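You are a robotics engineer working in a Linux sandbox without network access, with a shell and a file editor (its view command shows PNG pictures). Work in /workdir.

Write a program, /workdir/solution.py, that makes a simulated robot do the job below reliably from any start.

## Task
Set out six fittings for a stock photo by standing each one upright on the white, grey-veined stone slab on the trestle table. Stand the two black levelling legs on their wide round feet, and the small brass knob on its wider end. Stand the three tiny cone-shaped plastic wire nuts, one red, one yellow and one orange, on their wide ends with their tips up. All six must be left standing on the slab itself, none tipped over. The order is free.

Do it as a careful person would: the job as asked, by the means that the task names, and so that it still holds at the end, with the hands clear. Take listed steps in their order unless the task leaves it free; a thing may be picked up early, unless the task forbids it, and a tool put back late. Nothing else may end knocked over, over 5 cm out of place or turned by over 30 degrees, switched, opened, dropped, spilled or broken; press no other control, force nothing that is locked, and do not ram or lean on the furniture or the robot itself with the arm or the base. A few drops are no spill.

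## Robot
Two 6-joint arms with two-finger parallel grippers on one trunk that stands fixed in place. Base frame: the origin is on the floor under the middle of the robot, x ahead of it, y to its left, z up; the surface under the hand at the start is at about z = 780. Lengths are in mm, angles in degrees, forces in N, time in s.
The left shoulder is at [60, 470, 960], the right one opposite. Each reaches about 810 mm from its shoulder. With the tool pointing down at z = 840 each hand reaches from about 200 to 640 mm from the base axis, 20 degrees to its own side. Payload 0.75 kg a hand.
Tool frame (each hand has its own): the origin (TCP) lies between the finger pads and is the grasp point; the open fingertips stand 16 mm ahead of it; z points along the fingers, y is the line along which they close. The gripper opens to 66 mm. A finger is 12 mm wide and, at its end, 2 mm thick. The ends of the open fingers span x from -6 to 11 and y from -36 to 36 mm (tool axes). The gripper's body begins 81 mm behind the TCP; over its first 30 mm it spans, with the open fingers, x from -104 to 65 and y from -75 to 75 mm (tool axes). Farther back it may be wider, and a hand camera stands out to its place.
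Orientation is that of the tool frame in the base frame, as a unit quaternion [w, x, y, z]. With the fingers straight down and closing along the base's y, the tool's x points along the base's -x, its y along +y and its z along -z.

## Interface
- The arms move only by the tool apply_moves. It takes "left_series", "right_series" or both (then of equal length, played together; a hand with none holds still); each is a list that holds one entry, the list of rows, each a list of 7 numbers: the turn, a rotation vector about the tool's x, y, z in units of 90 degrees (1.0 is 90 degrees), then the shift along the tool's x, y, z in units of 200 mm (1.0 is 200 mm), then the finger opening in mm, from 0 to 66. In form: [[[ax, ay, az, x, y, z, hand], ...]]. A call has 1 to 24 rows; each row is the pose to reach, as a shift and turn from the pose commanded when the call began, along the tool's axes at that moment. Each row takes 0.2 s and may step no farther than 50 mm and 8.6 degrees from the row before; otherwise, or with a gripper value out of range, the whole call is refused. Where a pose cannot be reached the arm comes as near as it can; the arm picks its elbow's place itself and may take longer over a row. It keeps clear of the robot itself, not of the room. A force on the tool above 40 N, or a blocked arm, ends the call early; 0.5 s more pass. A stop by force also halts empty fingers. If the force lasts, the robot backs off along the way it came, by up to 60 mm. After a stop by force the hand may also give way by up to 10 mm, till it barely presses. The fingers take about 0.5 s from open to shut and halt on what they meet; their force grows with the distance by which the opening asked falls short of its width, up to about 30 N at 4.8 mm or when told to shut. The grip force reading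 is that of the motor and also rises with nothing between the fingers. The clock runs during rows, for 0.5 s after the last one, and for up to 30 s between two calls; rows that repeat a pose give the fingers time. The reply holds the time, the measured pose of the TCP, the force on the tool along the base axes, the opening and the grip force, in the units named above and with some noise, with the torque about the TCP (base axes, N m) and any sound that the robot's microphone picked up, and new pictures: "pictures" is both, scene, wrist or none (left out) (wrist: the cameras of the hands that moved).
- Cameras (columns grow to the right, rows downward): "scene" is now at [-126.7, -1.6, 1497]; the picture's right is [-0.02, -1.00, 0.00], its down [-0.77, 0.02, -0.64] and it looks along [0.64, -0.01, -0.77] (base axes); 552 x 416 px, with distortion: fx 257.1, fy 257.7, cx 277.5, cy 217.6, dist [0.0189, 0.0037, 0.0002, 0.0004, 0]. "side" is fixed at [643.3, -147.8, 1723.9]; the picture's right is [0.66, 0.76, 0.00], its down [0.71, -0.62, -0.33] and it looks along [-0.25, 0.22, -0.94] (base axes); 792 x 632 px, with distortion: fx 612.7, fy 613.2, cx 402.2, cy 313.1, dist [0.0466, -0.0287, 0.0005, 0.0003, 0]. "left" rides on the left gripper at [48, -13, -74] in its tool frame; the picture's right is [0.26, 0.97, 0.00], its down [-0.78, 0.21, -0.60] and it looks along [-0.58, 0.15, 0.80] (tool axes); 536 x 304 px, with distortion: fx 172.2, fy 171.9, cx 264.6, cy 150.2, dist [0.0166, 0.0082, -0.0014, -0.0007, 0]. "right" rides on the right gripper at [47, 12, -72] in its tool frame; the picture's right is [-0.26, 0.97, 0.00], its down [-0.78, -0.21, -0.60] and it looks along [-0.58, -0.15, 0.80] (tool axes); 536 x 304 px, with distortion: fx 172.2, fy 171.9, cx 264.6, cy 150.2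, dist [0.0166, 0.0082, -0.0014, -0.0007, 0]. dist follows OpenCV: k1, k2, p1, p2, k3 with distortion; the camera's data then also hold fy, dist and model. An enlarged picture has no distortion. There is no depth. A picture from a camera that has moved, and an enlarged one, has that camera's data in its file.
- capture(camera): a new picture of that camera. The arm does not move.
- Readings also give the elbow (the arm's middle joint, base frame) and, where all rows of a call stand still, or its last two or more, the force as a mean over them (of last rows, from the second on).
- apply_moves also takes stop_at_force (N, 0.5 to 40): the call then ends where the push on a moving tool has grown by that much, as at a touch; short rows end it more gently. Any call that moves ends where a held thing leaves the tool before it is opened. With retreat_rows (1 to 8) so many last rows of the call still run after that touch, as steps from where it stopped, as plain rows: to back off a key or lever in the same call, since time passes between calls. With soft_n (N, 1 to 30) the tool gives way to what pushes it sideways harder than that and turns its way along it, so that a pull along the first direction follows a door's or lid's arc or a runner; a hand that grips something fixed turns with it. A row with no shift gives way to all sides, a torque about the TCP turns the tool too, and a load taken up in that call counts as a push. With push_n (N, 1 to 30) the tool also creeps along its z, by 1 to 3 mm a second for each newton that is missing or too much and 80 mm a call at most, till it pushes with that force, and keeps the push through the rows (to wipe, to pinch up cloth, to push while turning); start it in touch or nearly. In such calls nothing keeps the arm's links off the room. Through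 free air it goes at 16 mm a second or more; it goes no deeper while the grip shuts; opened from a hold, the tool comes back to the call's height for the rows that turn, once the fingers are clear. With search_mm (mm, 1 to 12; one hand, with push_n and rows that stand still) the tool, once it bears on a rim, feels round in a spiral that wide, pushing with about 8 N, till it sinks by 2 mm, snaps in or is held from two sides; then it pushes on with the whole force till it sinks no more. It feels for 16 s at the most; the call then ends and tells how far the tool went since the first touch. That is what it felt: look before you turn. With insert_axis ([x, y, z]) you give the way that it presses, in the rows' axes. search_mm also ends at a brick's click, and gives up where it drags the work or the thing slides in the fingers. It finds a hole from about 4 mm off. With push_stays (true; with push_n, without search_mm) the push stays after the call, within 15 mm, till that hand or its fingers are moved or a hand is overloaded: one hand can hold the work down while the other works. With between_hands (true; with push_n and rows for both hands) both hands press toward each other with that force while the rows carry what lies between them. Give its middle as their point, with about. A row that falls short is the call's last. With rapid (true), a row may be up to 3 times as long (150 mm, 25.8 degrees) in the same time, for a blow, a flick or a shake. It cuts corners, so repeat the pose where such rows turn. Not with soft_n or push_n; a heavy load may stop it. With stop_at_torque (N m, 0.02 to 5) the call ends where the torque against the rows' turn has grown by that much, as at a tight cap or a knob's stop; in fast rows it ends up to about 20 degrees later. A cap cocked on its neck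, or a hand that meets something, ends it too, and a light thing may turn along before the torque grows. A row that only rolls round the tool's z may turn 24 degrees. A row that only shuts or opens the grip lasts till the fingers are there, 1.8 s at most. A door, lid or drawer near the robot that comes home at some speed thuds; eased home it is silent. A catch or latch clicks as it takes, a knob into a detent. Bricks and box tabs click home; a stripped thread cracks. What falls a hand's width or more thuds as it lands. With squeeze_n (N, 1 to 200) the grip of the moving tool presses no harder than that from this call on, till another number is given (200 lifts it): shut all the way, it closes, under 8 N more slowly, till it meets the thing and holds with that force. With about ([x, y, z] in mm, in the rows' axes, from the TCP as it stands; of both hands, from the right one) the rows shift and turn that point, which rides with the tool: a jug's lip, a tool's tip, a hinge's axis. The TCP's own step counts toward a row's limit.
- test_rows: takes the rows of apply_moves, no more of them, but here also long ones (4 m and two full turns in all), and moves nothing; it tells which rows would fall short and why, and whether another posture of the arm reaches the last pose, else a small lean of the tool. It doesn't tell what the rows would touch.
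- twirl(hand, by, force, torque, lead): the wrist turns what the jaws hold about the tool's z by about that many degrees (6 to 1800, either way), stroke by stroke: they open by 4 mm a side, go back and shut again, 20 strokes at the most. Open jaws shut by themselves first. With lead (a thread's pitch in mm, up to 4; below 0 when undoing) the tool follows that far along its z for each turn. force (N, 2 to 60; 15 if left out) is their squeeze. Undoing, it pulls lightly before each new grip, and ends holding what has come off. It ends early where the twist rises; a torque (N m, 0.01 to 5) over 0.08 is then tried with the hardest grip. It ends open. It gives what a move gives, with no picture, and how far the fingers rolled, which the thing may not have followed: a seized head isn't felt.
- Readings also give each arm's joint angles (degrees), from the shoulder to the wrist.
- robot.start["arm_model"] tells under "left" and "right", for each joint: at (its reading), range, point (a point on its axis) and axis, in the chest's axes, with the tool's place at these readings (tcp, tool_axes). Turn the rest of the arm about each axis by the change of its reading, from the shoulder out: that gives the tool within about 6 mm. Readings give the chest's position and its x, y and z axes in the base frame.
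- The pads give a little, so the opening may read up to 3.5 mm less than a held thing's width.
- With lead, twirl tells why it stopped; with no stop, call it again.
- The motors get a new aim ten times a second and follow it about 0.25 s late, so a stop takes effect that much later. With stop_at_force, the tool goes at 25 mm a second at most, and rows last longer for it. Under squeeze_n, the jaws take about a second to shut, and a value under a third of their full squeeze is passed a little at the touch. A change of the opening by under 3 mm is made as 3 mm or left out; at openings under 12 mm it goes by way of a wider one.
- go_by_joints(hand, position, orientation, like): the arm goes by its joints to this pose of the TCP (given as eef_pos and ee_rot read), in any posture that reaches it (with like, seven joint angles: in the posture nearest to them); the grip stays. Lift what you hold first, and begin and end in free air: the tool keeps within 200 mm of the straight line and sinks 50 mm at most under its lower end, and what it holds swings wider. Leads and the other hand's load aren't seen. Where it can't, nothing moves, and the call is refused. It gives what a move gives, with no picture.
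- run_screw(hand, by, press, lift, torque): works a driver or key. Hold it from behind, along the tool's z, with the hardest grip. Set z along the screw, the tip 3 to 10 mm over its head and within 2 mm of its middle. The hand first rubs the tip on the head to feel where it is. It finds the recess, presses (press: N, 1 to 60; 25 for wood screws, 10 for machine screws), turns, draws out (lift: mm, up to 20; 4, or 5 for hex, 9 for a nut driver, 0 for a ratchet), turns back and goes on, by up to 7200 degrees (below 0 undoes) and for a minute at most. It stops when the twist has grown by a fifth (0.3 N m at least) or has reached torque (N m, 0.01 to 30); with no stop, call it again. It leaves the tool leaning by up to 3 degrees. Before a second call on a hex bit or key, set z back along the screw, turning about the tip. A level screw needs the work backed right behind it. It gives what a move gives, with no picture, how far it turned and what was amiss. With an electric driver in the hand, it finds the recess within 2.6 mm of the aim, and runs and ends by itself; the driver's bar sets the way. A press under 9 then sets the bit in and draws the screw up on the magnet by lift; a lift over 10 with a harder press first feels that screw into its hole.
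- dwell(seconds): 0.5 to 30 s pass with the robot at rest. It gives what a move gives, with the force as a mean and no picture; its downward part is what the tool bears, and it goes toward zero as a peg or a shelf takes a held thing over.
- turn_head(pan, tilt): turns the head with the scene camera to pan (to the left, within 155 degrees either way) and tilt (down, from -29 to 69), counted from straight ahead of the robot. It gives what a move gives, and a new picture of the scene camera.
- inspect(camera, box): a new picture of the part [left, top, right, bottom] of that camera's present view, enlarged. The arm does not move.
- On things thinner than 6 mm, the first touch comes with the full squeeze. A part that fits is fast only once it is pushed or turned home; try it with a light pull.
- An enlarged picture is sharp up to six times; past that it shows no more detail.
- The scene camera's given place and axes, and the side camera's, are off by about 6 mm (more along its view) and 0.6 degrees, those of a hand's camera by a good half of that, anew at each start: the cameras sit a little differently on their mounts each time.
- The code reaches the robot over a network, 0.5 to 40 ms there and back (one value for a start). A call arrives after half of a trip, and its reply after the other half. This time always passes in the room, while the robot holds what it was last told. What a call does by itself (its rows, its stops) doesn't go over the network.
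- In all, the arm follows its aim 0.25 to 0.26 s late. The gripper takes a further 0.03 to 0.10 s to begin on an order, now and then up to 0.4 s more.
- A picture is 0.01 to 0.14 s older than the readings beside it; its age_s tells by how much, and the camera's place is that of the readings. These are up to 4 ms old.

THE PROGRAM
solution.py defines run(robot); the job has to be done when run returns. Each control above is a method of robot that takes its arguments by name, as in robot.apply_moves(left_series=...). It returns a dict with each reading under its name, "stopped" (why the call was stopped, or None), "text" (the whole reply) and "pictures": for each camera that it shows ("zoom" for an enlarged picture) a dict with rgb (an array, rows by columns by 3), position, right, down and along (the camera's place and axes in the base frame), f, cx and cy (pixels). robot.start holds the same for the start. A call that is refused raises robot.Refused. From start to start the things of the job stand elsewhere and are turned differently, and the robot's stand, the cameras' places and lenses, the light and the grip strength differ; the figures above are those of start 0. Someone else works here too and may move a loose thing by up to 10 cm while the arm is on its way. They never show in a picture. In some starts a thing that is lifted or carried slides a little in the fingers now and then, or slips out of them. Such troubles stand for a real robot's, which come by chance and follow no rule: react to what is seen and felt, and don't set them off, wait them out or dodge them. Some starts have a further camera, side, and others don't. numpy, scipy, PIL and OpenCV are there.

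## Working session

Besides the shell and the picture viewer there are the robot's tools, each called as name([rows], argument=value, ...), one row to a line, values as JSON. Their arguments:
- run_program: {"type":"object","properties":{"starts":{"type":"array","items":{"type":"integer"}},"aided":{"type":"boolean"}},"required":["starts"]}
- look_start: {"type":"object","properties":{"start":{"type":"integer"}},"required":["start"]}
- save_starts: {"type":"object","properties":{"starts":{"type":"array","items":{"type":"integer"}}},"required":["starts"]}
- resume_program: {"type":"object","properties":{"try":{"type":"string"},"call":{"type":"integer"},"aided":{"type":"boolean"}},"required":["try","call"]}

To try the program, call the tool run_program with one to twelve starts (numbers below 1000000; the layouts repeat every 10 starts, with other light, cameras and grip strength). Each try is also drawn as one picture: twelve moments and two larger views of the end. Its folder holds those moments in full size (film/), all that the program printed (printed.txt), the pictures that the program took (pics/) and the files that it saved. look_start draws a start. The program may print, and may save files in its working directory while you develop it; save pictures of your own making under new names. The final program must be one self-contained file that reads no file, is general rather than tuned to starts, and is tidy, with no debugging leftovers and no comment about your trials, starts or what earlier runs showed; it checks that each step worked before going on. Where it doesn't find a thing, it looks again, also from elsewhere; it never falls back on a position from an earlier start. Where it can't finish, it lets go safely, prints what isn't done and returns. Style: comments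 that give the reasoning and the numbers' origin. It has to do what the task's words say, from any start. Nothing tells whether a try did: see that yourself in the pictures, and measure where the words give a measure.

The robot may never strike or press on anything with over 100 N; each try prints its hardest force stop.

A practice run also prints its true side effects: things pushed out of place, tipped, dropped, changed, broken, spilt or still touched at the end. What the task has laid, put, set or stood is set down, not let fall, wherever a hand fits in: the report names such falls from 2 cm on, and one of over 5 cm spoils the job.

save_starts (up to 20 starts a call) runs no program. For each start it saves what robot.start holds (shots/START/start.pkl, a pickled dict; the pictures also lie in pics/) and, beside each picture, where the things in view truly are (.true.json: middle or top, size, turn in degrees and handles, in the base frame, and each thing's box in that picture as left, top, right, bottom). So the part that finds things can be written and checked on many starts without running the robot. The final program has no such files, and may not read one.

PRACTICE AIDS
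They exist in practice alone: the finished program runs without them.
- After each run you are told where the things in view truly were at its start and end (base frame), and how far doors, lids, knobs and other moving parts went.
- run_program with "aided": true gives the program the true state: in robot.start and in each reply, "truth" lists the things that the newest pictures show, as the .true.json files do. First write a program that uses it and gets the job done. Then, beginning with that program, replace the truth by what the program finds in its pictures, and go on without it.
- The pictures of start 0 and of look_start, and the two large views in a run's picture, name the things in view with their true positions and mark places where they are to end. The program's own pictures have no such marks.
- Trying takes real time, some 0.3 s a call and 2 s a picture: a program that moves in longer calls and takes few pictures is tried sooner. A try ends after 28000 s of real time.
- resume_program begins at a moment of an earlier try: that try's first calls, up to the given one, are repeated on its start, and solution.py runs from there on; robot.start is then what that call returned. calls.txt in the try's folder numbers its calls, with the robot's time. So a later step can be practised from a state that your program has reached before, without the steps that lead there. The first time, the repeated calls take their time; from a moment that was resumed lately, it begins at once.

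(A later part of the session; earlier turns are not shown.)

```bash
cd /workdir && ls -la . src dev && wc -l src/*.py && cat src/a_geom.py src/b_view.py
```

```text
.:
total 116
drwxr-xr-x  8 agent agent  4096 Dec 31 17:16 .
drwxr-xr-x 22 root  root   4096 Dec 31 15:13 ..
drwxr-xr-x  2 agent agent  4096 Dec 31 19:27 dev
-rw-r--r--  1 agent agent  1256 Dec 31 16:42 mont.py
drwxr-xr-x  2 agent agent  4096 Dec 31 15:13 pics
drwxr-xr-x 52 agent agent  4096 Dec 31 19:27 runs
drwxr-xr-x 22 agent agent  4096 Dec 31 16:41 shots
-rw-r--r--  1 agent agent 77043 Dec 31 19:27 solution.py
drwxr-xr-x  2 agent agent  4096 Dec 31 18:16 src
drwxr-xr-x  3 agent agent  4096 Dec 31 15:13 start0
-rw-r--r--  1 agent agent   636 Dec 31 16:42 summ.py

dev:
total 156
drwxr-xr-x 2 agent agent 4096 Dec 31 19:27 .
drwxr-xr-x 8 agent agent 4096 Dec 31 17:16 ..
-rw-r--r-- 1 agent agent  189 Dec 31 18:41 around.sh
-rw-r--r-- 1 agent agent 5100 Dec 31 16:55 base.py
-rw-r--r-- 1 agent agent  231 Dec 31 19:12 build.sh
-rw-r--r-- 1 agent agent  253 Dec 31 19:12 cmp.sh
-rw-r--r-- 1 agent agent 1257 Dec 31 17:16 collect1.py
-rw-r--r-- 1 agent agent 1122 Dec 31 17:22 collect2.py
-rw-r--r-- 1 agent agent 1201 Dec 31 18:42 collect3.py
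-rw-r--r-- 1 agent agent 2156 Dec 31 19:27 exp_grip.py
-rw-r--r-- 1 agent agent 2335 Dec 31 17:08 fit_finger.py
-rw-r--r-- 1 agent agent 1463 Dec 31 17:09 fit_finger2.py
-rw-r--r-- 1 agent agent 3903 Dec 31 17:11 fit_obj.py
-rw-r--r-- 1 agent agent 4546 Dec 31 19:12 hooks.py
-rw-r--r-- 1 agent agent  805 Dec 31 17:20 lib.py
-rw-r--r-- 1 agent agent  917 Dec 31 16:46 mont.py
-rw-r--r-- 1 agent agent 3107 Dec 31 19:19 prelude.py
-rw-r--r-- 1 agent agent  845 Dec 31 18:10 showlog.py
-rw-r--r-- 1 agent agent 1337 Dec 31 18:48 t_col.py
-rw-r--r-- 1 agent agent 1130 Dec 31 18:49 t_col2.py
-rw-r--r-- 1 agent agent  884 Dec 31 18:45 t_err.py
-rw-r--r-- 1 agent agent 2157 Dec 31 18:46 t_err2.py
-rw-r--r-- 1 agent agent 1111 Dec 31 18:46 t_err3.py
-rw-r--r-- 1 agent agent  881 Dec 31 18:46 t_err4.py
-rw-r--r-- 1 agent agent 1006 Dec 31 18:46 t_err5.py
-rw-r--r-- 1 agent agent 1551 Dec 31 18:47 t_err6.py
-rw-r--r-- 1 agent agent 1185 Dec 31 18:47 t_err7.py
-rw-r--r-- 1 agent agent 1848 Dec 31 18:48 t_err8.py
-rw-r--r-- 1 agent agent 1412 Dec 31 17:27 t_find.py
-rw-r--r-- 1 agent agent 2476 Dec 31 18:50 t_learn.py
-rw-r--r-- 1 agent agent 2825 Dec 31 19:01 t_lying.py
-rw-r--r-- 1 agent agent 1778 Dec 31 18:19 t_plan.py
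-rw-r--r-- 1 agent agent 1111 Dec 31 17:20 t_slab.py
-rw-r--r-- 1 agent agent  936 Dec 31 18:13 t_survey.py
-rw-r--r-- 1 agent agent  668 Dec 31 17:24 t_tilt.py
-rw-r--r-- 1 agent agent  769 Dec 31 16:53 truth.py
-rw-r--r-- 1 agent agent 3297 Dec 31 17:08 vis0.py

src:
total 88
drwxr-xr-x 2 agent agent  4096 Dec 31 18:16 .
drwxr-xr-x 8 agent agent  4096 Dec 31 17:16 ..
-rw-r--r-- 1 agent agent  2817 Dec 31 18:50 a_geom.py
-rw-r--r-- 1 agent agent  9833 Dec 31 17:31 b_view.py
-rw-r--r-- 1 agent agent 13924 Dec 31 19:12 c_find.py
-rw-r--r-- 1 agent agent 13225 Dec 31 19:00 d_arm.py
-rw-r--r-- 1 agent agent 15989 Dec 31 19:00 e_plan.py
-rw-r--r-- 1 agent agent 14553 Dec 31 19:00 f_job.py
   75 src/a_geom.py
  180 src/b_view.py
  270 src/c_find.py
  243 src/d_arm.py
  319 src/e_plan.py
  317 src/f_job.py
 1404 total
"""Stand two levelling legs, a brass knob and three wire nuts upright on the stone slab."""
from dataclasses import dataclass, replace

import cv2
import numpy as np
from scipy.ndimage import map_coordinates
from scipy.optimize import least_squares
from scipy.spatial.distance import cdist
from scipy.spatial.transform import Rotation

TABLE_Z = 780.0
UP = np.array([0.0, 0.0, 1.0])


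class Setback(Exception):
    """A step did not go as planned, so the table has to be surveyed anew."""


# ---------------------------------------------------------------- poses

def pose_of(position=(0, 0, 0), rotation=np.eye(3)):
    """4 x 4 matrices; like the other helpers here it also takes whole arrays of poses."""
    position, rotation = np.asarray(position, float), np.asarray(rotation, float)
    pose = np.zeros(np.broadcast_shapes(position.shape[:-1], rotation.shape[:-2]) + (4, 4))
    pose[..., :3, :3], pose[..., :3, 3], pose[..., 3, 3] = rotation, position, 1
    return pose


def turn(axis, degrees):
    """Rotation matrices about coordinate axis 0, 1 or 2."""
    angle = np.radians(degrees)
    i, j = (axis + 1) % 3, (axis + 2) % 3
    matrix = np.zeros(np.shape(angle) + (3, 3))
    matrix[..., axis, axis] = 1
    matrix[..., i, i] = matrix[..., j, j] = np.cos(angle)
    matrix[..., j, i] = np.sin(angle)
    matrix[..., i, j] = -np.sin(angle)
    return matrix


def pointing(heading, lean):
    """Tool axes with the jaws level and the fingers leaning from straight down toward a heading."""
    return turn(2, heading) @ turn(1, 180 - np.asarray(lean))


def heading_of(vector):
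    return np.degrees(np.arctan2(vector[..., 1], vector[..., 0]))


def wrapped(degrees, period=360):
    return (degrees + period / 2) % period - period / 2


def carried(pose, points):
    """Points given in a pose's frame, in the outer frame."""
    return points @ np.swapaxes(pose[..., :3, :3], -1, -2) + pose[..., None, :3, 3]


def shifted(pose, shift):
    return pose_of(pose[..., :3, 3] + shift, pose[..., :3, :3])


def nudged(pose, change, pivot):
    """A pose turned about a point by the rotation vector change[3:] (degrees) and shifted by change[:3]."""
    spin = Rotation.from_rotvec(np.radians(change[3:])).as_matrix()
    return pose_of(pivot + change[:3] - spin @ pivot, spin) @ pose


def between(start, end, step, step_degrees):
    """Evenly spaced poses on the straight way from start (left out) to end."""
    shift = end[:3, 3] - start[:3, 3]
    spin = Rotation.from_matrix(end[:3, :3] @ start[:3, :3].T).as_rotvec()
    count = int(np.ceil(max(1, np.linalg.norm(shift) / step, np.degrees(np.linalg.norm(spin)) / step_degrees)))
    share = np.arange(1, count + 1)[:, None] / count
    return pose_of(start[:3, 3] + share * shift, Rotation.from_rotvec(share * spin).as_matrix() @ start[:3, :3])


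# ---------------------------------------------------------------- pictures

class View:
    """A picture without distortion, with its camera's pose (x right, y down, z along the view)."""

    def __init__(self, rgb, pose, focal, centre, hidden=None):
        self.rgb, self.pose, self.focal = rgb.astype(np.float32), pose, focal
        self.centre = np.asarray(centre, float)
        self.size = np.array(rgb.shape[1::-1])
        self.hidden = np.zeros(rgb.shape[:2], bool) if hidden is None else hidden    # behind the fingers

    def scale(self, point):
        """Pixels a millimetre at this point."""
        return self.focal / max((point - self.pose[:3, 3]) @ self.pose[:3, 2], 1.0)

    def part(self, pixel, half):
        """The square round a pixel as a view of its own, and the slices that cut it out."""
        low = np.clip(pixel - half, 0, self.size - 2).astype(int)
        high = np.clip(pixel + half, low + 2, self.size).astype(int)
        window = np.s_[low[1]:high[1], low[0]:high[0]]
        return View(self.rgb[window], self.pose, self.focal, self.centre - low, self.hidden[window]), window

    def project(self, points):
        local = (points - self.pose[:3, 3]) @ self.pose[:3, :3]
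        return self.centre + self.focal * local[..., :2] / np.maximum(local[..., 2:], 1.0)

    def on_level(self, pixels, z):
        """Where the rays through these pixels meet the height z."""
        flat = (np.asarray(pixels, float) - self.centre) / self.focal
        rays = np.concatenate([flat, np.ones_like(flat[..., :1])], -1) @ self.pose[:3, :3].T
        return self.pose[:3, 3] + rays * (z - self.pose[2, 3]) / np.minimum(rays[..., 2:], -1e-3)

    def sample(self, image, points, outside=0.0):
        """The image's values where these points show."""
        pixels = self.project(points)
        return map_coordinates(image, [pixels[..., 1], pixels[..., 0]], order=1, cval=outside)


def camera_pose(picture):
    axes = Rotation.from_matrix(np.column_stack([picture[key] for key in ("right", "down", "along")]))
    return pose_of(picture["position"], axes.as_matrix())


class Camera:
    """Takes enlarged pictures, which come without distortion, and corrects the pose given with them."""

    def __init__(self, robot, name):
        self.robot, self.name = robot, name
        first = robot.start["pictures"][name]
        self.size = np.array(first["rgb"].shape[1::-1])
        self.focal, self.centre = first["f"], np.array([first["cx"], first["cy"]])
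        self.mount = np.eye(4)      # true pose in the frame of the given pose

    def zoom(self, direction, factor):
        """A picture enlarged round a direction (in the camera's axes), or as near it as fits."""
        half = np.round(self.size / (2 * np.clip(factor, 1, 6)))
        pixel = self.centre + self.focal * direction[:2] / max(direction[2], 1e-3)
        pixel = np.clip(np.round(pixel), half, self.size - half)
        box = [int(value) for value in np.r_[pixel - half, pixel + half]]
        picture = self.robot.inspect(camera=self.name, box=box)["pictures"]["zoom"]
        return View(picture["rgb"], camera_pose(picture) @ self.mount, picture["f"], (picture["cx"], picture["cy"]))

    def mosaic(self, pose, points, focal):
        """One sharp picture of all these points, pieced together from enlarged ones."""
        local = carried(np.linalg.inv(pose), points)
        slopes = local[:, :2] / np.maximum(local[:, 2:], 1.0)
        low = np.maximum(slopes.min(0), (3 - self.centre) / self.focal)
        high = np.minimum(slopes.max(0), (self.size - 3 - self.centre) / self.focal)
        rgb = np.zeros((*((high - low) * focal).astype(int)[::-1], 3), np.float32)
        # The pieces overlap by a tenth, which takes up the lens's distortion.
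        counts = np.ceil((high - low) * focal / (0.9 * self.size)).astype(int)
        for cell in np.ndindex(*counts):
            middle = low + (high - low) * (np.array(cell) + 0.5) / counts
            piece = self.zoom(np.r_[middle, 1], focal / self.focal)
            (left, top), (right, bottom) = [np.array(rgb.shape[1::-1]) * (np.array(cell) + k) // counts for k in (0, 1)]
            scale = piece.focal / focal
            corner = piece.centre + piece.focal * low + scale * np.array([left, top])
            rgb[top:bottom, left:right] = cv2.warpAffine(
                piece.rgb, np.c_[scale * np.eye(2), corner], (int(right - left), int(bottom - top)),
                flags=cv2.INTER_LINEAR | cv2.WARP_INVERSE_MAP, borderMode=cv2.BORDER_REPLICATE)
        return View(rgb, piece.pose, focal, -low * focal)


# ---------------------------------------------------------------- fitting a known shape to its outline

class Solid:
    """A shape made of convex parts, each given by its corner points."""

    def __init__(self, parts):
        self.points = np.concatenate(parts).astype(float)
        self.parts = np.split(np.arange(len(self.points)), np.cumsum([len(part) for part in parts])[:-1])

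    def hulls(self, pixels):
        return [part[cv2.convexHull(pixels[part].astype(np.float32), returnPoints=False)[:, 0]] for part in self.parts]

    def outline(self, view, pose):
        """Points of the solid that lie on its outline in a view, with their outward normals there."""
        pixels = view.project(carried(pose, self.points))
        rims = []
        for hull in self.hulls(pixels):
            sides = pixels[np.roll(hull, -1)] - pixels[hull]
            lengths = np.linalg.norm(sides, axis=1) + 1e-9
            rims.append((hull, lengths, sides[:, ::-1] * [1, -1] / lengths[:, None]))
        step = np.clip(sum(rim[1].sum() for rim in rims) / 360, 1, 4)
        points, normals = [], []
        for hull, lengths, outward in rims:
            ends = np.cumsum(lengths)
            along = np.linspace(0, ends[-1], int(np.clip(ends[-1] / step, 4, 2000)), endpoint=False)
            side = np.searchsorted(ends, along, side="right")
            rest = ((ends[side] - along) / lengths[side])[:, None]
            local = self.points[hull[side]] * rest + self.points[np.roll(hull, -1)[side]] * (1 - rest)
            beside = view.project(carried(pose, local)) + 0.8 * outward[side]
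            shows = ((beside > 3) & (beside < view.size - 4)).all(1)
            for other, _, other_outward in rims:
                shows &= (beside @ other_outward.T - (pixels[other] * other_outward).sum(1)).max(1) > 0
            points.append(local[shows])
            normals.append(outward[side][shows])
        return np.concatenate(points), np.concatenate(normals)

    def mask(self, view, pose):
        pixels = np.clip(view.project(carried(pose, self.points)), -1e4, 1e4)
        mask = np.zeros(view.size[::-1], np.uint8)
        for hull in self.hulls(pixels):
            cv2.fillConvexPoly(mask, np.round(pixels[hull] * 8).astype(np.int32), 1, shift=3)
        return mask > 0


def box(x, y, z):
    return np.array([(a, b, c) for a in x for b in y for c in z], float)


def turned_parts(profile):
    """The cones between the (height, radius) pairs of a turned part."""
    ring = turn(2, np.arange(0, 360, 15))[:, :, 0]
    rings = [ring * radius + UP * height for height, radius in profile]
    return [np.concatenate(pair) for pair in zip(rings, rings[1:])]


def nearest_edges(image, pixels, normals, reach):
    """Offset and steepness of the strongest fall of the image along each normal, near ones favoured."""
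    offsets = np.arange(-reach - 1, reach + 1.01, 0.5)
    at = pixels[:, None] + offsets[:, None] * normals[:, None]
    values = map_coordinates(image, [at[..., 1], at[..., 0]], order=1, mode="nearest")
    falls, offsets = (values[:, :-4] - values[:, 4:]) / 2, offsets[2:-2]
    best = np.clip(np.argmax(falls * np.exp(-0.5 * (offsets / reach) ** 2), 1), 1, len(offsets) - 2)
    before, peak, after = (falls[np.arange(len(best)), best + k] for k in (-1, 0, 1))
    vertex = 0.5 * (before - after) / np.minimum(before - 2 * peak + after, -1e-6)
    return offsets[best] + 0.5 * np.clip(vertex, -1, 1), peak


def fit_outline(view, image, solid, guess, pivot, spread, reaches):
    """The pose at which a solid's outline lies on the edge of a bright patch of the image.

    spread is the guess's uncertainty (three shifts in mm, three turns about pivot in degrees), reaches the
    shrinking search distances in pixels. Also gives the share of the outline that found its edge.
    """
    change, stiffness = np.zeros(6), np.asarray(spread, float) ** -2
    for reach in reaches:
        points, normals = solid.outline(view, nudged(guess, change, pivot))
        pixels = view.project(carried(nudged(guess, change, pivot), points))
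        shows = ~view.hidden[tuple(np.round(pixels).astype(int).T[::-1])]
        points, normals, pixels = points[shows], normals[shows], pixels[shows]
        if len(points) < 12:
            return guess, 0.0
        offsets, falls = nearest_edges(cv2.GaussianBlur(image, (0, 0), max(0.8, reach / 6)), pixels, normals, reach)
        trust = np.clip(falls / max(np.percentile(falls, 60), 1e-6), 0, 1)

        def misses(change):
            return ((view.project(carried(nudged(guess, change, pivot), points)) - pixels) * normals).sum(1) - offsets

        for _ in range(3):
            miss = misses(change)
            slope = np.array([misses(change + step) - miss for step in 1e-3 * np.eye(6)]).T / 1e-3
            # Neighbouring points share their errors, so ten of them count as one good to a pixel.
            weight = 0.1 * trust / (1 + (miss / (0.4 * reach)) ** 2) ** 2
            change -= np.linalg.solve(slope.T @ (slope * weight[:, None]) + np.diag(stiffness),
                                      slope.T @ (weight * miss) + stiffness * change)
    return nudged(guess, change, pivot), float(np.mean((abs(misses(change)) < reach / 2) & (trust > 0.25)))
```

```bash
cd /workdir && cat src/c_find.py
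```

```text
# ---------------------------------------------------------------- the things and how they look

# Points 15 mm apart on the part of the table that the arms can work on.
WORK_AREA = np.mgrid[250:850:15, -600:650:15, TABLE_Z:TABLE_Z + 1].reshape(3, -1).T
SLAB_HALF, SLAB_Z = np.array([180.0, 100.0]), TABLE_Z + 20    # its frame: top face's middle, x along it
SLAB = Solid([np.r_[box((-180, 180), (-100, 100), (-20, -2)), box((-178, 178), (-98, 98), (0,))]])


@dataclass(frozen=True, eq=False)
class Kind:
    """A fitting's shape, measured in hand camera pictures. Its frame: wide end's middle, z up."""
    solid: Solid
    height: float
    radius: float        # of the widest part
    lying: tuple         # on its side: the axis's angle from upright, and the wide end's middle over the ground
    balls: np.ndarray    # (x, y, z, radius) of balls that enclose it, for keeping clear
    grip_height: float   # the point on its axis that goes between the fingertips
    grip_width: float    # its width there
    least_score: float   # of a true sighting; look-alikes among the tools on the table stay below it


NUT = Kind(
    Solid(turned_parts([(0, 7.6), (8.5, 7.1), (23.8, 3.8)]) + [box((-10.8, 10.8), (-0.9, 0.9), (2.6, 13.5))]),
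    height=24, radius=11, lying=(99, 8.2), balls=np.array([(0, 0, 7, 11.5), (0, 0, 18, 7)]),
    grip_height=9.5, grip_width=14.5, least_score=0.62)
KNOB = Kind(
    Solid(turned_parts([(0, 11.9), (2.5, 14.7), (7.2, 15.5), (15.1, 5.8), (23.4, 5.8), (27.3, 8.9)])),
    height=28, radius=15.5, lying=(108, 17), balls=np.array([(0, 0, 6, 16), (0, 0, 22, 10.5)]),
    grip_height=22, grip_width=17.8, least_score=0.58)
LEG = Kind(
    Solid(turned_parts([(0, 29.6), (8, 29.6), (12.1, 10.5), (37, 13.6), (89.4, 13.6)])),
    height=90, radius=30, lying=(101, 30.5),
    balls=np.array([(0, 0, z, 15.5) for z in (20, 40, 60, 78)]
                   + [(*(22 * turn(2, a)[:2, 0]), 4, 10) for a in range(0, 360, 40)]),
    grip_height=60, grip_width=27, least_score=0.75)
# name: kind, how many, and the range of its tint (see Colours; red has about 1, orange 0.45, brass 0.1, yellow 0)
WANTED = {
    "levelling leg": (LEG, 2, None),
    "brass knob": (KNOB, 1, (-9.0, 0.3)),
    "red wire nut": (NUT, 1, (0.75, 9.0)),
    "orange wire nut": (NUT, 1, (0.27, 0.68)),
    "yellow wire nut": (NUT, 1, (-9.0, 0.17)),
}


@dataclass(eq=False)
class Thing:
    name: str
    pose: np.ndarray
    score: float = 0.0
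    close: bool = False    # seen by a hand camera, and not found to have changed since
    surveyed: np.ndarray = None    # its middle in the latest survey, if that showed it

    @property
    def kind(self):
        return WANTED[self.name][0]

    @property
    def upright(self):
        return self.pose[2, 2] > 0.9

    @property
    def middle(self):
        return self.pose[:3, 3] + self.pose[:3, 2] * self.kind.height / 2

    @property
    def grip_point(self):
        return self.pose[:3, 3] + self.pose[:3, 2] * self.kind.grip_height

    def is_like(self, other):
        return self.name == other.name and self.upright == other.upright

    def confirmed_by(self, other):
        """A hand camera's sighting, moved to the place of the head's if the two agree."""
        if not self.is_like(other):
            return replace(self, surveyed=None)
        return replace(self, pose=shifted(self.pose, other.middle - self.middle), surveyed=other.middle)


def inside_by(slab, points):
    """How far points lie inside the slab's edges, seen from above (below 0: outside)."""
    beyond = abs((points - slab[:3, 3]) @ slab[:3, :2]) - SLAB_HALF
    return -np.linalg.norm(np.maximum(beyond, 0), axis=-1) - np.minimum(beyond.max(-1), 0)


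def ramp(values, low, high):
    return np.clip((values - low) / (high - low), 0, 1)


def grown(mask, pixels):
    size = 2 * int(np.ceil(pixels)) + 1
    return cv2.dilate(mask.astype(np.uint8), cv2.getStructuringElement(cv2.MORPH_ELLIPSE, (size, size))) > 0


def unclipped(rgb):
    """An overexposed camera cuts off the red of warm colours first. The wood's red is 1.27 times its green."""
    red, green, blue = np.moveaxis(rgb, -1, 0)
    lost = np.maximum(1.27 * green - red, 0) * ramp(red, 244, 252) * ramp(green / (blue + 1), 1.15, 1.3)
    return np.stack([red + lost, green, blue], -1)


def wood_colour(view, points):
    """The table's colour in this camera, from points that mostly lie on its bare top."""
    pixels = unclipped(np.stack([view.sample(view.rgb[..., channel], points) for channel in range(3)], -1)) + 1
    redness, warmth = np.log(pixels[:, 0] / pixels[:, 1]), np.log(pixels[:, 0] / pixels[:, 2])
    woody = (pixels[:, 0] > 60) & (redness > 0.05) & (redness < 0.45) & (warmth > 0.35) & (warmth < 1.15)
    if woody.sum() < 30:
        raise Setback("the table does not show")
    return np.median(pixels[woody], axis=0)


class Colours:
    """Maps from 0 to 1 of what a view shows. All colours count from the wood's, so the light drops out.

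    In warmth, log(red / blue), the stone lies about 0.5 below the wood. The small fittings lie 0.5 or
    more above it, in warmth or in redness, log(red / green). The legs have under a third of its brightness.
    """

    def __init__(self, view, wood):
        rgb = cv2.GaussianBlur(unclipped(view.rgb), (0, 0), 0.7)
        red, green, blue = np.moveaxis((rgb + 6) / (wood + 6), -1, 0).astype(np.float32)
        self.warmth, redness = np.log(red / blue), np.log(red / green)
        self.glare = ramp(rgb[..., 0], 240, 252)
        self.dark = ramp(rgb.max(-1) / max(np.percentile(rgb[::3, ::3, 0], 80), 0.9 * wood[0]), 0.5, 0.34)
        self.stone = ramp(self.warmth, -0.12, -0.3) * (1 - self.dark)
        self.wood = ramp(abs(self.warmth), 0.25, 0.15) * (1 - self.dark)
        # The stone's pallor gets into what stands on it, by its light and by blur, so less counts there.
        # The ground's own warmth is its mean over a square of 40 mm, the things and the fingers left out.
        size = int(np.clip(40 * view.scale(view.on_level(view.size / 2, TABLE_Z)), 15, 400))
        bare = (ramp(np.maximum(self.warmth, redness), 0.2, 0.1) * (1 - self.dark) * ~view.hidden).astype(np.float32)
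        total, weight = (cv2.blur(image, (size, size)) for image in (bare * np.clip(self.warmth, -0.6, 0), bare))
        pallor = -0.6 * total / (weight + 0.01)
        self.vivid = ramp(np.maximum(self.warmth, redness) + pallor, 0.2, 0.4)
        self.tint = redness / np.maximum(self.warmth + pallor, 0.2)
        # For edges, sums of the channels serve best: blur does not shift their steepest point.
        self.vivid_edges = rgb[..., 0] * wood[2] / wood[0] - rgb[..., 2]

    def of(self, name):
        """Where the picture has this thing's colour."""
        if WANTED[name][0] is LEG:
            return self.dark
        low, high = WANTED[name][2]
        return self.vivid * ramp(self.tint, low - 0.1, low) * ramp(self.tint, high + 0.1, high)


# ---------------------------------------------------------------- finding the slab and the fittings

def search_slab(view, colours):
    """The slab's rough pose: the best stone rectangle in a map seen from above.

    The floor may be as grey as the stone, so there has to be wood all round it. What stands on the
    slab or beside it counts half as stone and half as wood.
    """
    cell, count, middle = 5, 280, np.array([600.0, 0, SLAB_Z])
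    grid = np.moveaxis(np.mgrid[:count, :count, :1], 0, -1)[:, :, 0] * cell - np.array([1, 1, 0]) * cell * count / 2
    top, inner, outer = (tuple(int(n) | 1 for n in 2 * (SLAB_HALF[::-1] + rim) / cell) for rim in (0, 10, 40))
    covered = 0.5 * np.maximum(colours.dark, colours.vivid)
    stone, wood = np.maximum(colours.stone, covered), np.maximum(colours.wood, covered)
    best = (0, None)
    for heading in range(0, 180, 3):
        points = middle + grid @ turn(2, heading).T
        within, around = (cv2.boxFilter(view.sample(wood, points), -1, size, normalize=False) for size in (inner, outer))
        score = cv2.boxFilter(view.sample(stone, points), -1, top) * (around - within) / (np.prod(outer) - np.prod(inner))
        peak = np.unravel_index(score.argmax(), score.shape)
        if score[peak] > best[0]:
            best = (score[peak], pose_of(points[peak], turn(2, heading)))
    return best[1]


def fit_slab(view, colours, guess, spread):
    """The slab's pose from its edges against the wood, and the share of them that showed."""
    covered = grown(np.maximum(colours.dark, colours.vivid) > 0.5, 3)
    view = View(view.rgb, view.pose, view.focal, view.centre, view.hidden | covered)
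    return fit_outline(view, ramp(colours.warmth, 0.05, -0.35), SLAB, guess, guess[:3, 3], spread, [32, 24, 16, 10, 6, 4, 3])


RESTING_SPREAD = [8, 8, 5, 1, 1, 20]    # what is unsure about the pose of a thing at rest, as in fit_outline


def resting_poses(kind, lying):
    """Ways in which a thing may rest on the ground at the origin, its middle right over that."""
    if not lying:
        return [pose_of(rotation=turn(2, wings)) for wings in (range(0, 180, 20) if kind is NUT else [0])]
    tilt, height = kind.lying
    on_side = pose_of((-kind.height / 2, 0, height), turn(1, tilt) @ turn(2, 90))
    return [pose_of(rotation=turn(2, heading)) @ on_side for heading in range(0, 360, 20)]


def template(view, kind, pose):
    """Weights that sum to 1 over a thing's shape and to -2 over a rim from 1 to 4 mm round it."""
    shape = kind.solid.mask(view, pose)
    scale = view.scale(pose[:3, 3])
    rim = grown(shape, 4 * scale) & ~grown(shape, 0.7 * scale) & ~view.hidden
    inside = shape & ~view.hidden
    return (inside / max(inside.sum(), 0.4 * shape.sum(), 1) - 2 * rim / max(rim.sum(), 1)).astype(np.float32)


def refine(view, wood, thing, spread):
    """The thing fitted to its outline, scored by how well its colour fills that and ends there."""
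    kind, scale = thing.kind, view.scale(thing.middle)
    view, _ = view.part(view.project(thing.middle), scale * (kind.height * 0.75 + 14))
    colours = Colours(view, wood)
    reaches = [max(2.0, scale * reach) for reach in (3, 2, 1.2, 0.8)]
    image = -view.rgb[..., 0] if kind is LEG else colours.vivid_edges
    pose, _ = fit_outline(view, image, kind.solid, thing.pose, thing.grip_point, spread, reaches)
    weights, patch = template(view, kind, pose), colours.of(thing.name)
    if kind is not LEG:
        patch = np.maximum(patch, 0.4 * colours.glare * (weights > 0))    # a highlight speaks neither for it nor against it
    return replace(thing, pose=pose, score=float((weights * patch).sum()))


def match(view, patch, name, pixel, ground, lying):
    """Slide the thing's shapes over the colour map round a pixel, and give the best match."""
    kind, best = WANTED[name][0], Thing(name, np.eye(4), -1.0)
    middle = view.on_level(pixel, ground + (kind.lying[1] if lying else kind.height / 2))
    half = view.scale(middle) * (kind.height * 0.75 + 8)
    small, window = view.part(pixel, half)
    wide, wide_window = view.part(pixel, 1.8 * half)
    for resting in resting_poses(kind, lying):
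        pose = shifted(resting, np.r_[middle[:2], ground])
        scores = cv2.matchTemplate(patch[wide_window], template(small, kind, pose), cv2.TM_CCORR)
        _, score, _, corner = cv2.minMaxLoc(scores)
        if score > best.score:
            moved = view.on_level(pixel + corner + small.centre - wide.centre, middle[2])
            best = Thing(name, shifted(pose, moved - middle), score)
    return best


def candidates(view, wood, colours, name, slab, near, radius):
    """Everything in the view that could be this thing, resting within radius of the point near."""
    kind, patch, found = WANTED[name][0], colours.of(name).astype(np.float32), []
    # The fattest spots of the colour map are tried in turn; each is then rubbed out.
    fatness = cv2.distanceTransform((cv2.GaussianBlur(patch, (0, 0), 1) > 0.5).astype(np.uint8), cv2.DIST_L2, 3)
    rows, columns = np.nonzero((fatness >= cv2.dilate(fatness, np.ones((5, 5)))) & (fatness > 1.5))
    pixels = np.c_[columns, rows][np.argsort(-fatness[rows, columns])].astype(float)
    tried = []
    for pixel in pixels:
        spot = view.on_level(pixel, TABLE_Z + 12)
        fat = fatness[int(pixel[1]), int(pixel[0])] / view.scale(spot)
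        if (np.linalg.norm((spot - near)[:2]) > radius or not 0.25 < fat / kind.radius < 1.6
                or any(np.linalg.norm(spot - other) < 0.9 * kind.radius for other in tried)):
            continue
        tried.append(spot)
        for lying in (False, True):
            thing = match(view, patch, name, pixel, SLAB_Z, lying)
            if inside_by(slab, thing.middle) < 0:
                thing = match(view, patch, name, pixel, TABLE_Z, lying)
            if thing.score > 0.3:
                found.append(refine(view, wood, thing, RESTING_SPREAD))
                if found[-1].score > 0.8:
                    break
    return found


def sight(view, wood, names, slab, near, radius):
    """The things of these names that a view shows. Where two would take the same place, the better fit counts."""
    # Seen from above at a slant, a thing lying with its top pointing away has nearly the outline of
    # an upright one; so a lying pose has to fit clearly better.
    colours = Colours(view, wood)
    found = [thing for name in names for thing in candidates(view, wood, colours, name, slab, near, radius)]
    things = []
    for thing in sorted(found, key=lambda thing: -thing.score - 0.06 * thing.upright):
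        if (thing.score > thing.kind.least_score
                and sum(other.name == thing.name for other in things) < WANTED[thing.name][1]
                and all(np.linalg.norm(view.project(other.middle) - view.project(thing.middle))
                        > view.scale(thing.middle) * min(other.kind.radius, thing.kind.radius) for other in things)):
            things.append(thing)
    return things
```

```bash
cd /workdir && cat src/d_arm.py
```

```text
# ---------------------------------------------------------------- the arms

# Links as robot.start["arm_model"] gives them: the upper arm (its elbow is set off by 11.2 degrees),
# the forearm up to the wrist's middle, and the hand from there to the TCP.
UPPER_ARM, ELBOW_OFFSET, FOREARM, HAND = 305.85, 11.227, 300.0, 199.7
# The joints' ranges, less room for the commands that lead them. The wrist is kept from straightening,
# where small moves of the tool take large ones of the joints, and so is the elbow, where besides the
# joints' friction reads as a force on the tool large enough to stop the arm.
JOINT_LOW = np.array([-100, -80, 35, -120, 10, -165])
JOINT_HIGH = np.array([130, 66, 165, 120, 115, 165])
PARKED = np.array([-10.0, -15, 100, 0, 70, 0])    # raised, and out of the head camera's view of the table
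# The readings are off by up to 15 mm and 7 degrees. A fixed offset in each joint (degrees) and a shift of
# the whole arm against the survey (mm) account for that to within 1 mm; these are their usual sizes.
OFFSET_SPREAD = np.array([1, 0.5, 0.7, 3, 2.5, 3, 8, 8, 3])
OPEN = 66.0
PINCH = np.array([3.3, 0, 13])    # the middle of the fingertips' faces, which meet a thing first


def fingers(opening, length=40):
    """The ends of the two fingers in the tool's frame: wedges, as measured in the hand cameras."""
    tip = np.array([(8.35, 0.06, 16), (8.35, 1.65, 16), (-1.32, -0.15, 15.4), (-1.32, 1.44, 15.4)])
    flare = np.array([(0.19, 0.11, -1), (0.19, 0.47, -1), (-0.38, 0.11, -1), (-0.38, 0.47, -1)])
    wedge = np.r_[tip, tip + length * flare] + [0, opening / 2, 0]
    return Solid([wedge, wedge * [1, -1, 1]])


def lead(joints):
    """How far a command has to lead each joint (degrees): to bear gravity, and to overcome friction.

    Fitted to commanded and measured angles over the workspace; it is the same for both arms.
    """
    upper, fore, hand = np.sin(np.radians(np.cumsum(joints[[1, 2, 4]]) + [ELBOW_OFFSET, 0, 0]))
    gravity = [-0.03, -1.365 * upper - 0.396 * fore - 0.451 * hand, -0.673 * fore + 0.642 * hand, 0, -0.45 * hand, 0.1]
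    return np.array(gravity), np.array([0.15, 0.585 + 0.908 * upper, 0.42, 0.22, 0.38, 0.25])


class Arm:
    """One arm with its hand camera. Poses are true ones, in the survey's frame, unless called readings."""

    def __init__(self, robot, side):
        self.robot, self.side = robot, side
        self.sign = -1 if side == "left" else 1
        self.shoulder = np.array([60.0, -470 * self.sign, 960])
        self.camera = Camera(robot, side)
        self.reply, self.opening = robot.start, OPEN
        self.command = self.reading    # what the next rows count from
        self.camera_in_tool = np.linalg.inv(self.reading) @ camera_pose(robot.start["pictures"][side])
        self.offsets, self.sightings = np.zeros(9), []
        self.finger_fit, self.wood = 0.0, None
        self.aligned, self.failures = False, 0

    @property
    def reading(self):
        w, x, y, z = self.reply[self.side + "_ee_rot"]
        return pose_of(self.reply[self.side + "_eef_pos"], Rotation.from_quat([x, y, z, w]).as_matrix())

    @property
    def pose(self):
        return self.pose_at(self.joints, self.offsets)

    @property
    def joints(self):
        return self.joints_for(self.reading)

    @property
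    def width(self):
        return self.reply[self.side + "_gripper_width"]

    @property
    def holding(self):
        """The fingers are told to shut, and something keeps them apart."""
        return self.opening == 0 and self.width > 3

    def reading_at(self, joints):
        waist, upper, elbow, roll, pitch, twist = np.moveaxis(joints, -1, 0)
        waist = turn(2, self.sign * waist)
        upper, fore = waist @ turn(1, upper + ELBOW_OFFSET), waist @ turn(1, upper + elbow)
        axes = fore @ turn(2, self.sign * roll) @ turn(1, pitch) @ turn(2, self.sign * twist)
        return pose_of(self.shoulder + UPPER_ARM * upper[..., 2] + FOREARM * fore[..., 2] + HAND * axes[..., 2], axes)

    def joints_for(self, reading):
        """Joint angles with the elbow up; beyond its reach the arm is stretched toward the reading."""
        axes = reading[..., :3, :3]
        wrist = reading[..., :3, 3] - HAND * axes[..., 2] - self.shoulder
        span = np.linalg.norm(wrist, axis=-1)

        def angle(cosine):
            return np.degrees(np.arccos(np.clip(cosine, -1, 1)))

        waist, slope = heading_of(wrist), angle(wrist[..., 2] / span)
        upper = slope - angle((span ** 2 + UPPER_ARM ** 2 - FOREARM ** 2) / (2 * UPPER_ARM * span)) - ELBOW_OFFSET
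        fore = slope + angle((span ** 2 + FOREARM ** 2 - UPPER_ARM ** 2) / (2 * FOREARM * span))
        rest = turn(1, -fore) @ turn(2, -waist) @ axes
        return np.stack([self.sign * waist, upper, fore - upper, self.sign * heading_of(rest[..., :, 2]),
                         angle(rest[..., 2, 2]), self.sign * heading_of(rest[..., 2, :] * [-1, 1, 1])], -1)

    def pose_at(self, joints, offsets):
        return shifted(self.reading_at(joints + offsets[:6]), offsets[6:])

    def joints_at(self, pose):
        return self.joints_for(shifted(pose, -self.offsets[6:])) - self.offsets[:6]

    def slack(self, pose):
        """Degrees left to the nearest joint bound; below 0 the pose is out of reach."""
        joints = self.joints_at(pose)
        return np.minimum(joints - JOINT_LOW, JOINT_HIGH - joints).min(-1)

    def order(self, control, command, **arguments):
        """Call a control of the robot that ends at this commanded pose."""
        try:
            self.reply, self.command = control(**arguments), command
        except self.robot.Refused as refusal:
            raise Setback(f"the {self.side} arm refuses a move: {refusal}") from refusal
        if self.reply["stopped"]:
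            self.command = self.reading    # the robot has given up its command for the measured pose
            raise Setback(self.reply["stopped"])

    def swing(self, joints):
        """A long move high over the table, by the joints."""
        gravity, friction = lead(joints)
        joints = joints + gravity + friction * np.clip(joints - self.joints, -1, 1)
        command = self.reading_at(joints)
        orientation = np.roll(Rotation.from_matrix(command[:3, :3]).as_quat(), 1)
        self.order(self.robot.go_by_joints, command, hand=self.side, position=command[:3, 3].tolist(),
                   orientation=orientation.tolist(), like=np.insert(joints, 2, 0).tolist())

    def send(self, commands, **options):
        steps = np.linalg.inv(self.command) @ commands
        spins = Rotation.from_matrix(steps[:, :3, :3]).as_rotvec() / (np.pi / 2)
        rows = np.c_[spins, steps[:, :3, 3] / 200, np.full(len(steps), self.opening)]
        self.order(self.robot.apply_moves, commands[-1], **{self.side + "_series": [rows.tolist()]}, **options)

    def play(self, path):
        """Command these joint angles one after the other, a row for each (more if a row is too long)."""
        commands = [self.command]
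        for joints in path:
            commands.extend(between(commands[-1], self.reading_at(joints), 48, 8.3))
        for first in range(1, len(commands), 24):
            self.send(np.array(commands[first:first + 24]))

    def glide(self, *goals, step=12):
        """Follow straight lines through the goals, step mm a row, to within a millimetre or two.

        Each joint's command leads it by its friction; the last row takes that lead away again, so
        that the arm rests without creeping.
        """
        poses = [self.pose]
        for goal in goals:
            poses.extend(between(poses[-1], goal, step, 4))
        path = self.joints_at(np.array(poses))
        low, high = np.minimum(JOINT_LOW - 8, path[0] - 1), np.maximum(JOINT_HIGH + 3, path[0] + 1)
        if (path < low).any() or (path > high).any():
            raise Setback(f"the {self.side} arm cannot follow that way")
        commands = []
        for before, joints in zip(path, path[1:]):
            gravity, friction = lead(joints)
            commands.append(joints + gravity + friction * np.clip((joints - before) / 0.05, -1, 1))
        self.play(commands + [commands[-1], path[-1] + gravity])

    def touch_down(self, most):
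        """Sink till something bears the hand up, most mm at the most, and tell whether that happened.

        The force readings drown a light touch in friction, but the joints are soft (0.46 N a mm): the
        shoulder alone is lowered, and when the tool has fallen 5 mm behind it presses with about 2 N.
        """
        joints, start = self.joints, self.pose[2, 3]
        gravity, friction = lead(joints)
        lever = np.linalg.norm((self.pose[:3, 3] - self.shoulder)[:2])
        behind = 0.0
        for asked in np.arange(2, most + 8, 2):
            self.play([joints + gravity + np.eye(6)[1] * (friction[1] + np.degrees(asked / lever))])
            behind = asked - (start - self.pose[2, 3])
            if behind > 5:
                break
        self.play([self.joints + gravity])
        return behind > 5

    def set_fingers(self, opening, rows=2, **options):
        self.opening = float(opening)
        self.send(np.array([self.command] * rows), **options)

    def look(self, point, width):
        """A hand camera picture of a point, about width mm high at its distance."""
        local = carried(np.linalg.inv(self.pose @ self.camera_in_tool @ self.camera.mount), point[None])[0]
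        view = self.camera.zoom(local, self.camera.size[1] * local[2] / (self.camera.focal * width))
        view.pose = self.pose @ np.linalg.inv(self.reading) @ view.pose
        # Beyond 70 mm the fingers are out of the picture; 1 mm is added round them for blur.
        view.hidden = grown(fingers(self.width, 70).mask(view, self.pose), view.scale(self.pose[:3, 3]))
        return view

    def find_camera(self):
        """The camera sits up to 12 mm off its given place; the fingertips in its picture tell where."""
        view = self.look(carried(self.pose, 3 * UP[None])[0], 56)
        view.hidden[:] = False
        seen, share = fit_outline(view, -view.rgb[..., 0], fingers(self.width), self.pose, self.pose[:3, 3],
                                  [6, 6, 6, 0.01, 0.01, 0.01], [40, 30, 20, 12, 8, 5, 4])
        if share > self.finger_fit:
            self.finger_fit = share
            self.camera.mount = self.camera.mount @ pose_of((self.pose - seen)[:3, 3] @ view.pose[:3, :3])

    def learn(self, seen, surveyed, noise):
        """Fit the offsets anew, now that the hand camera has seen points whose places the survey gives."""
        for point, place in zip(carried(np.linalg.inv(self.pose), seen), surveyed):
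            # A picture gives a point's direction to 0.3 degrees, but its distance only to 4 per cent.
            ray = point - self.camera_in_tool[:3, 3]
            across, along = 1 / (noise + np.linalg.norm(ray) * np.array([0.005, 0.04]))
            weight = across * np.eye(3) + (along - across) * np.outer(ray, ray) / (ray @ ray)
            self.sightings.append((self.joints, point, place, weight))
        joints, points, places, weights = (np.array(column) for column in zip(*self.sightings))

        def misses(offsets):
            expected = carried(np.linalg.inv(self.pose_at(joints, offsets)), places[:, None])[:, 0]
            return np.r_[(weights @ (expected - points)[..., None]).ravel(), offsets / OFFSET_SPREAD]

        self.offsets = least_squares(misses, self.offsets, loss="soft_l1", f_scale=2).x

    def face(self, point, distance, aside):
        """Take the open hand 210 mm above a point and this far short of it, aside degrees off the straight way."""
        toward = turn(2, heading_of(point - self.shoulder) + aside)[:, 0]
        pose = pose_of(point + 210 * UP - distance * toward, pointing(heading_of(toward), 33))
        while self.joints_at(pose)[2] < 55:    # too far for the elbow
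            pose = shifted(pose, -10 * turn(2, heading_of(pose[:3, 3] - self.shoulder))[:, 0])
        self.swing(np.clip(self.joints_at(pose), JOINT_LOW, JOINT_HIGH))
        if self.opening != OPEN:
            self.set_fingers(OPEN, rows=3)

    def align(self, slab, aside):
        """Forget how the readings are off, and learn it anew from a look at the slab."""
        self.offsets, self.sightings = np.zeros(9), []
        self.face(slab[:3, 3], 260, aside)    # from there all of it shows beyond the fingertips
        self.find_camera()
        view = self.look(slab[:3, 3], 2000)
        self.wood = wood_colour(view, WORK_AREA[abs(inside_by(slab, WORK_AREA) + 70) < 40])
        seen, share = fit_slab(view, Colours(view, self.wood), slab, [20, 20, 20, 4, 4, 4])
        astray = np.linalg.norm((slab @ np.linalg.inv(seen) @ self.pose - self.pose)[:3, 3])
        if min(share, self.finger_fit) < 0.7 or astray > 60:
            raise Setback(f"the {self.side} hand camera does not find the slab and its own fingers")
        # A side of the slab that lies in shadow looks like wood, which puts the corners some mm off.
        corners = box(*np.outer(SLAB_HALF, [-1, 1]), (0,))
        self.learn(carried(seen, corners), carried(slab, corners), 3)
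        self.aligned, self.failures = True, 0
```

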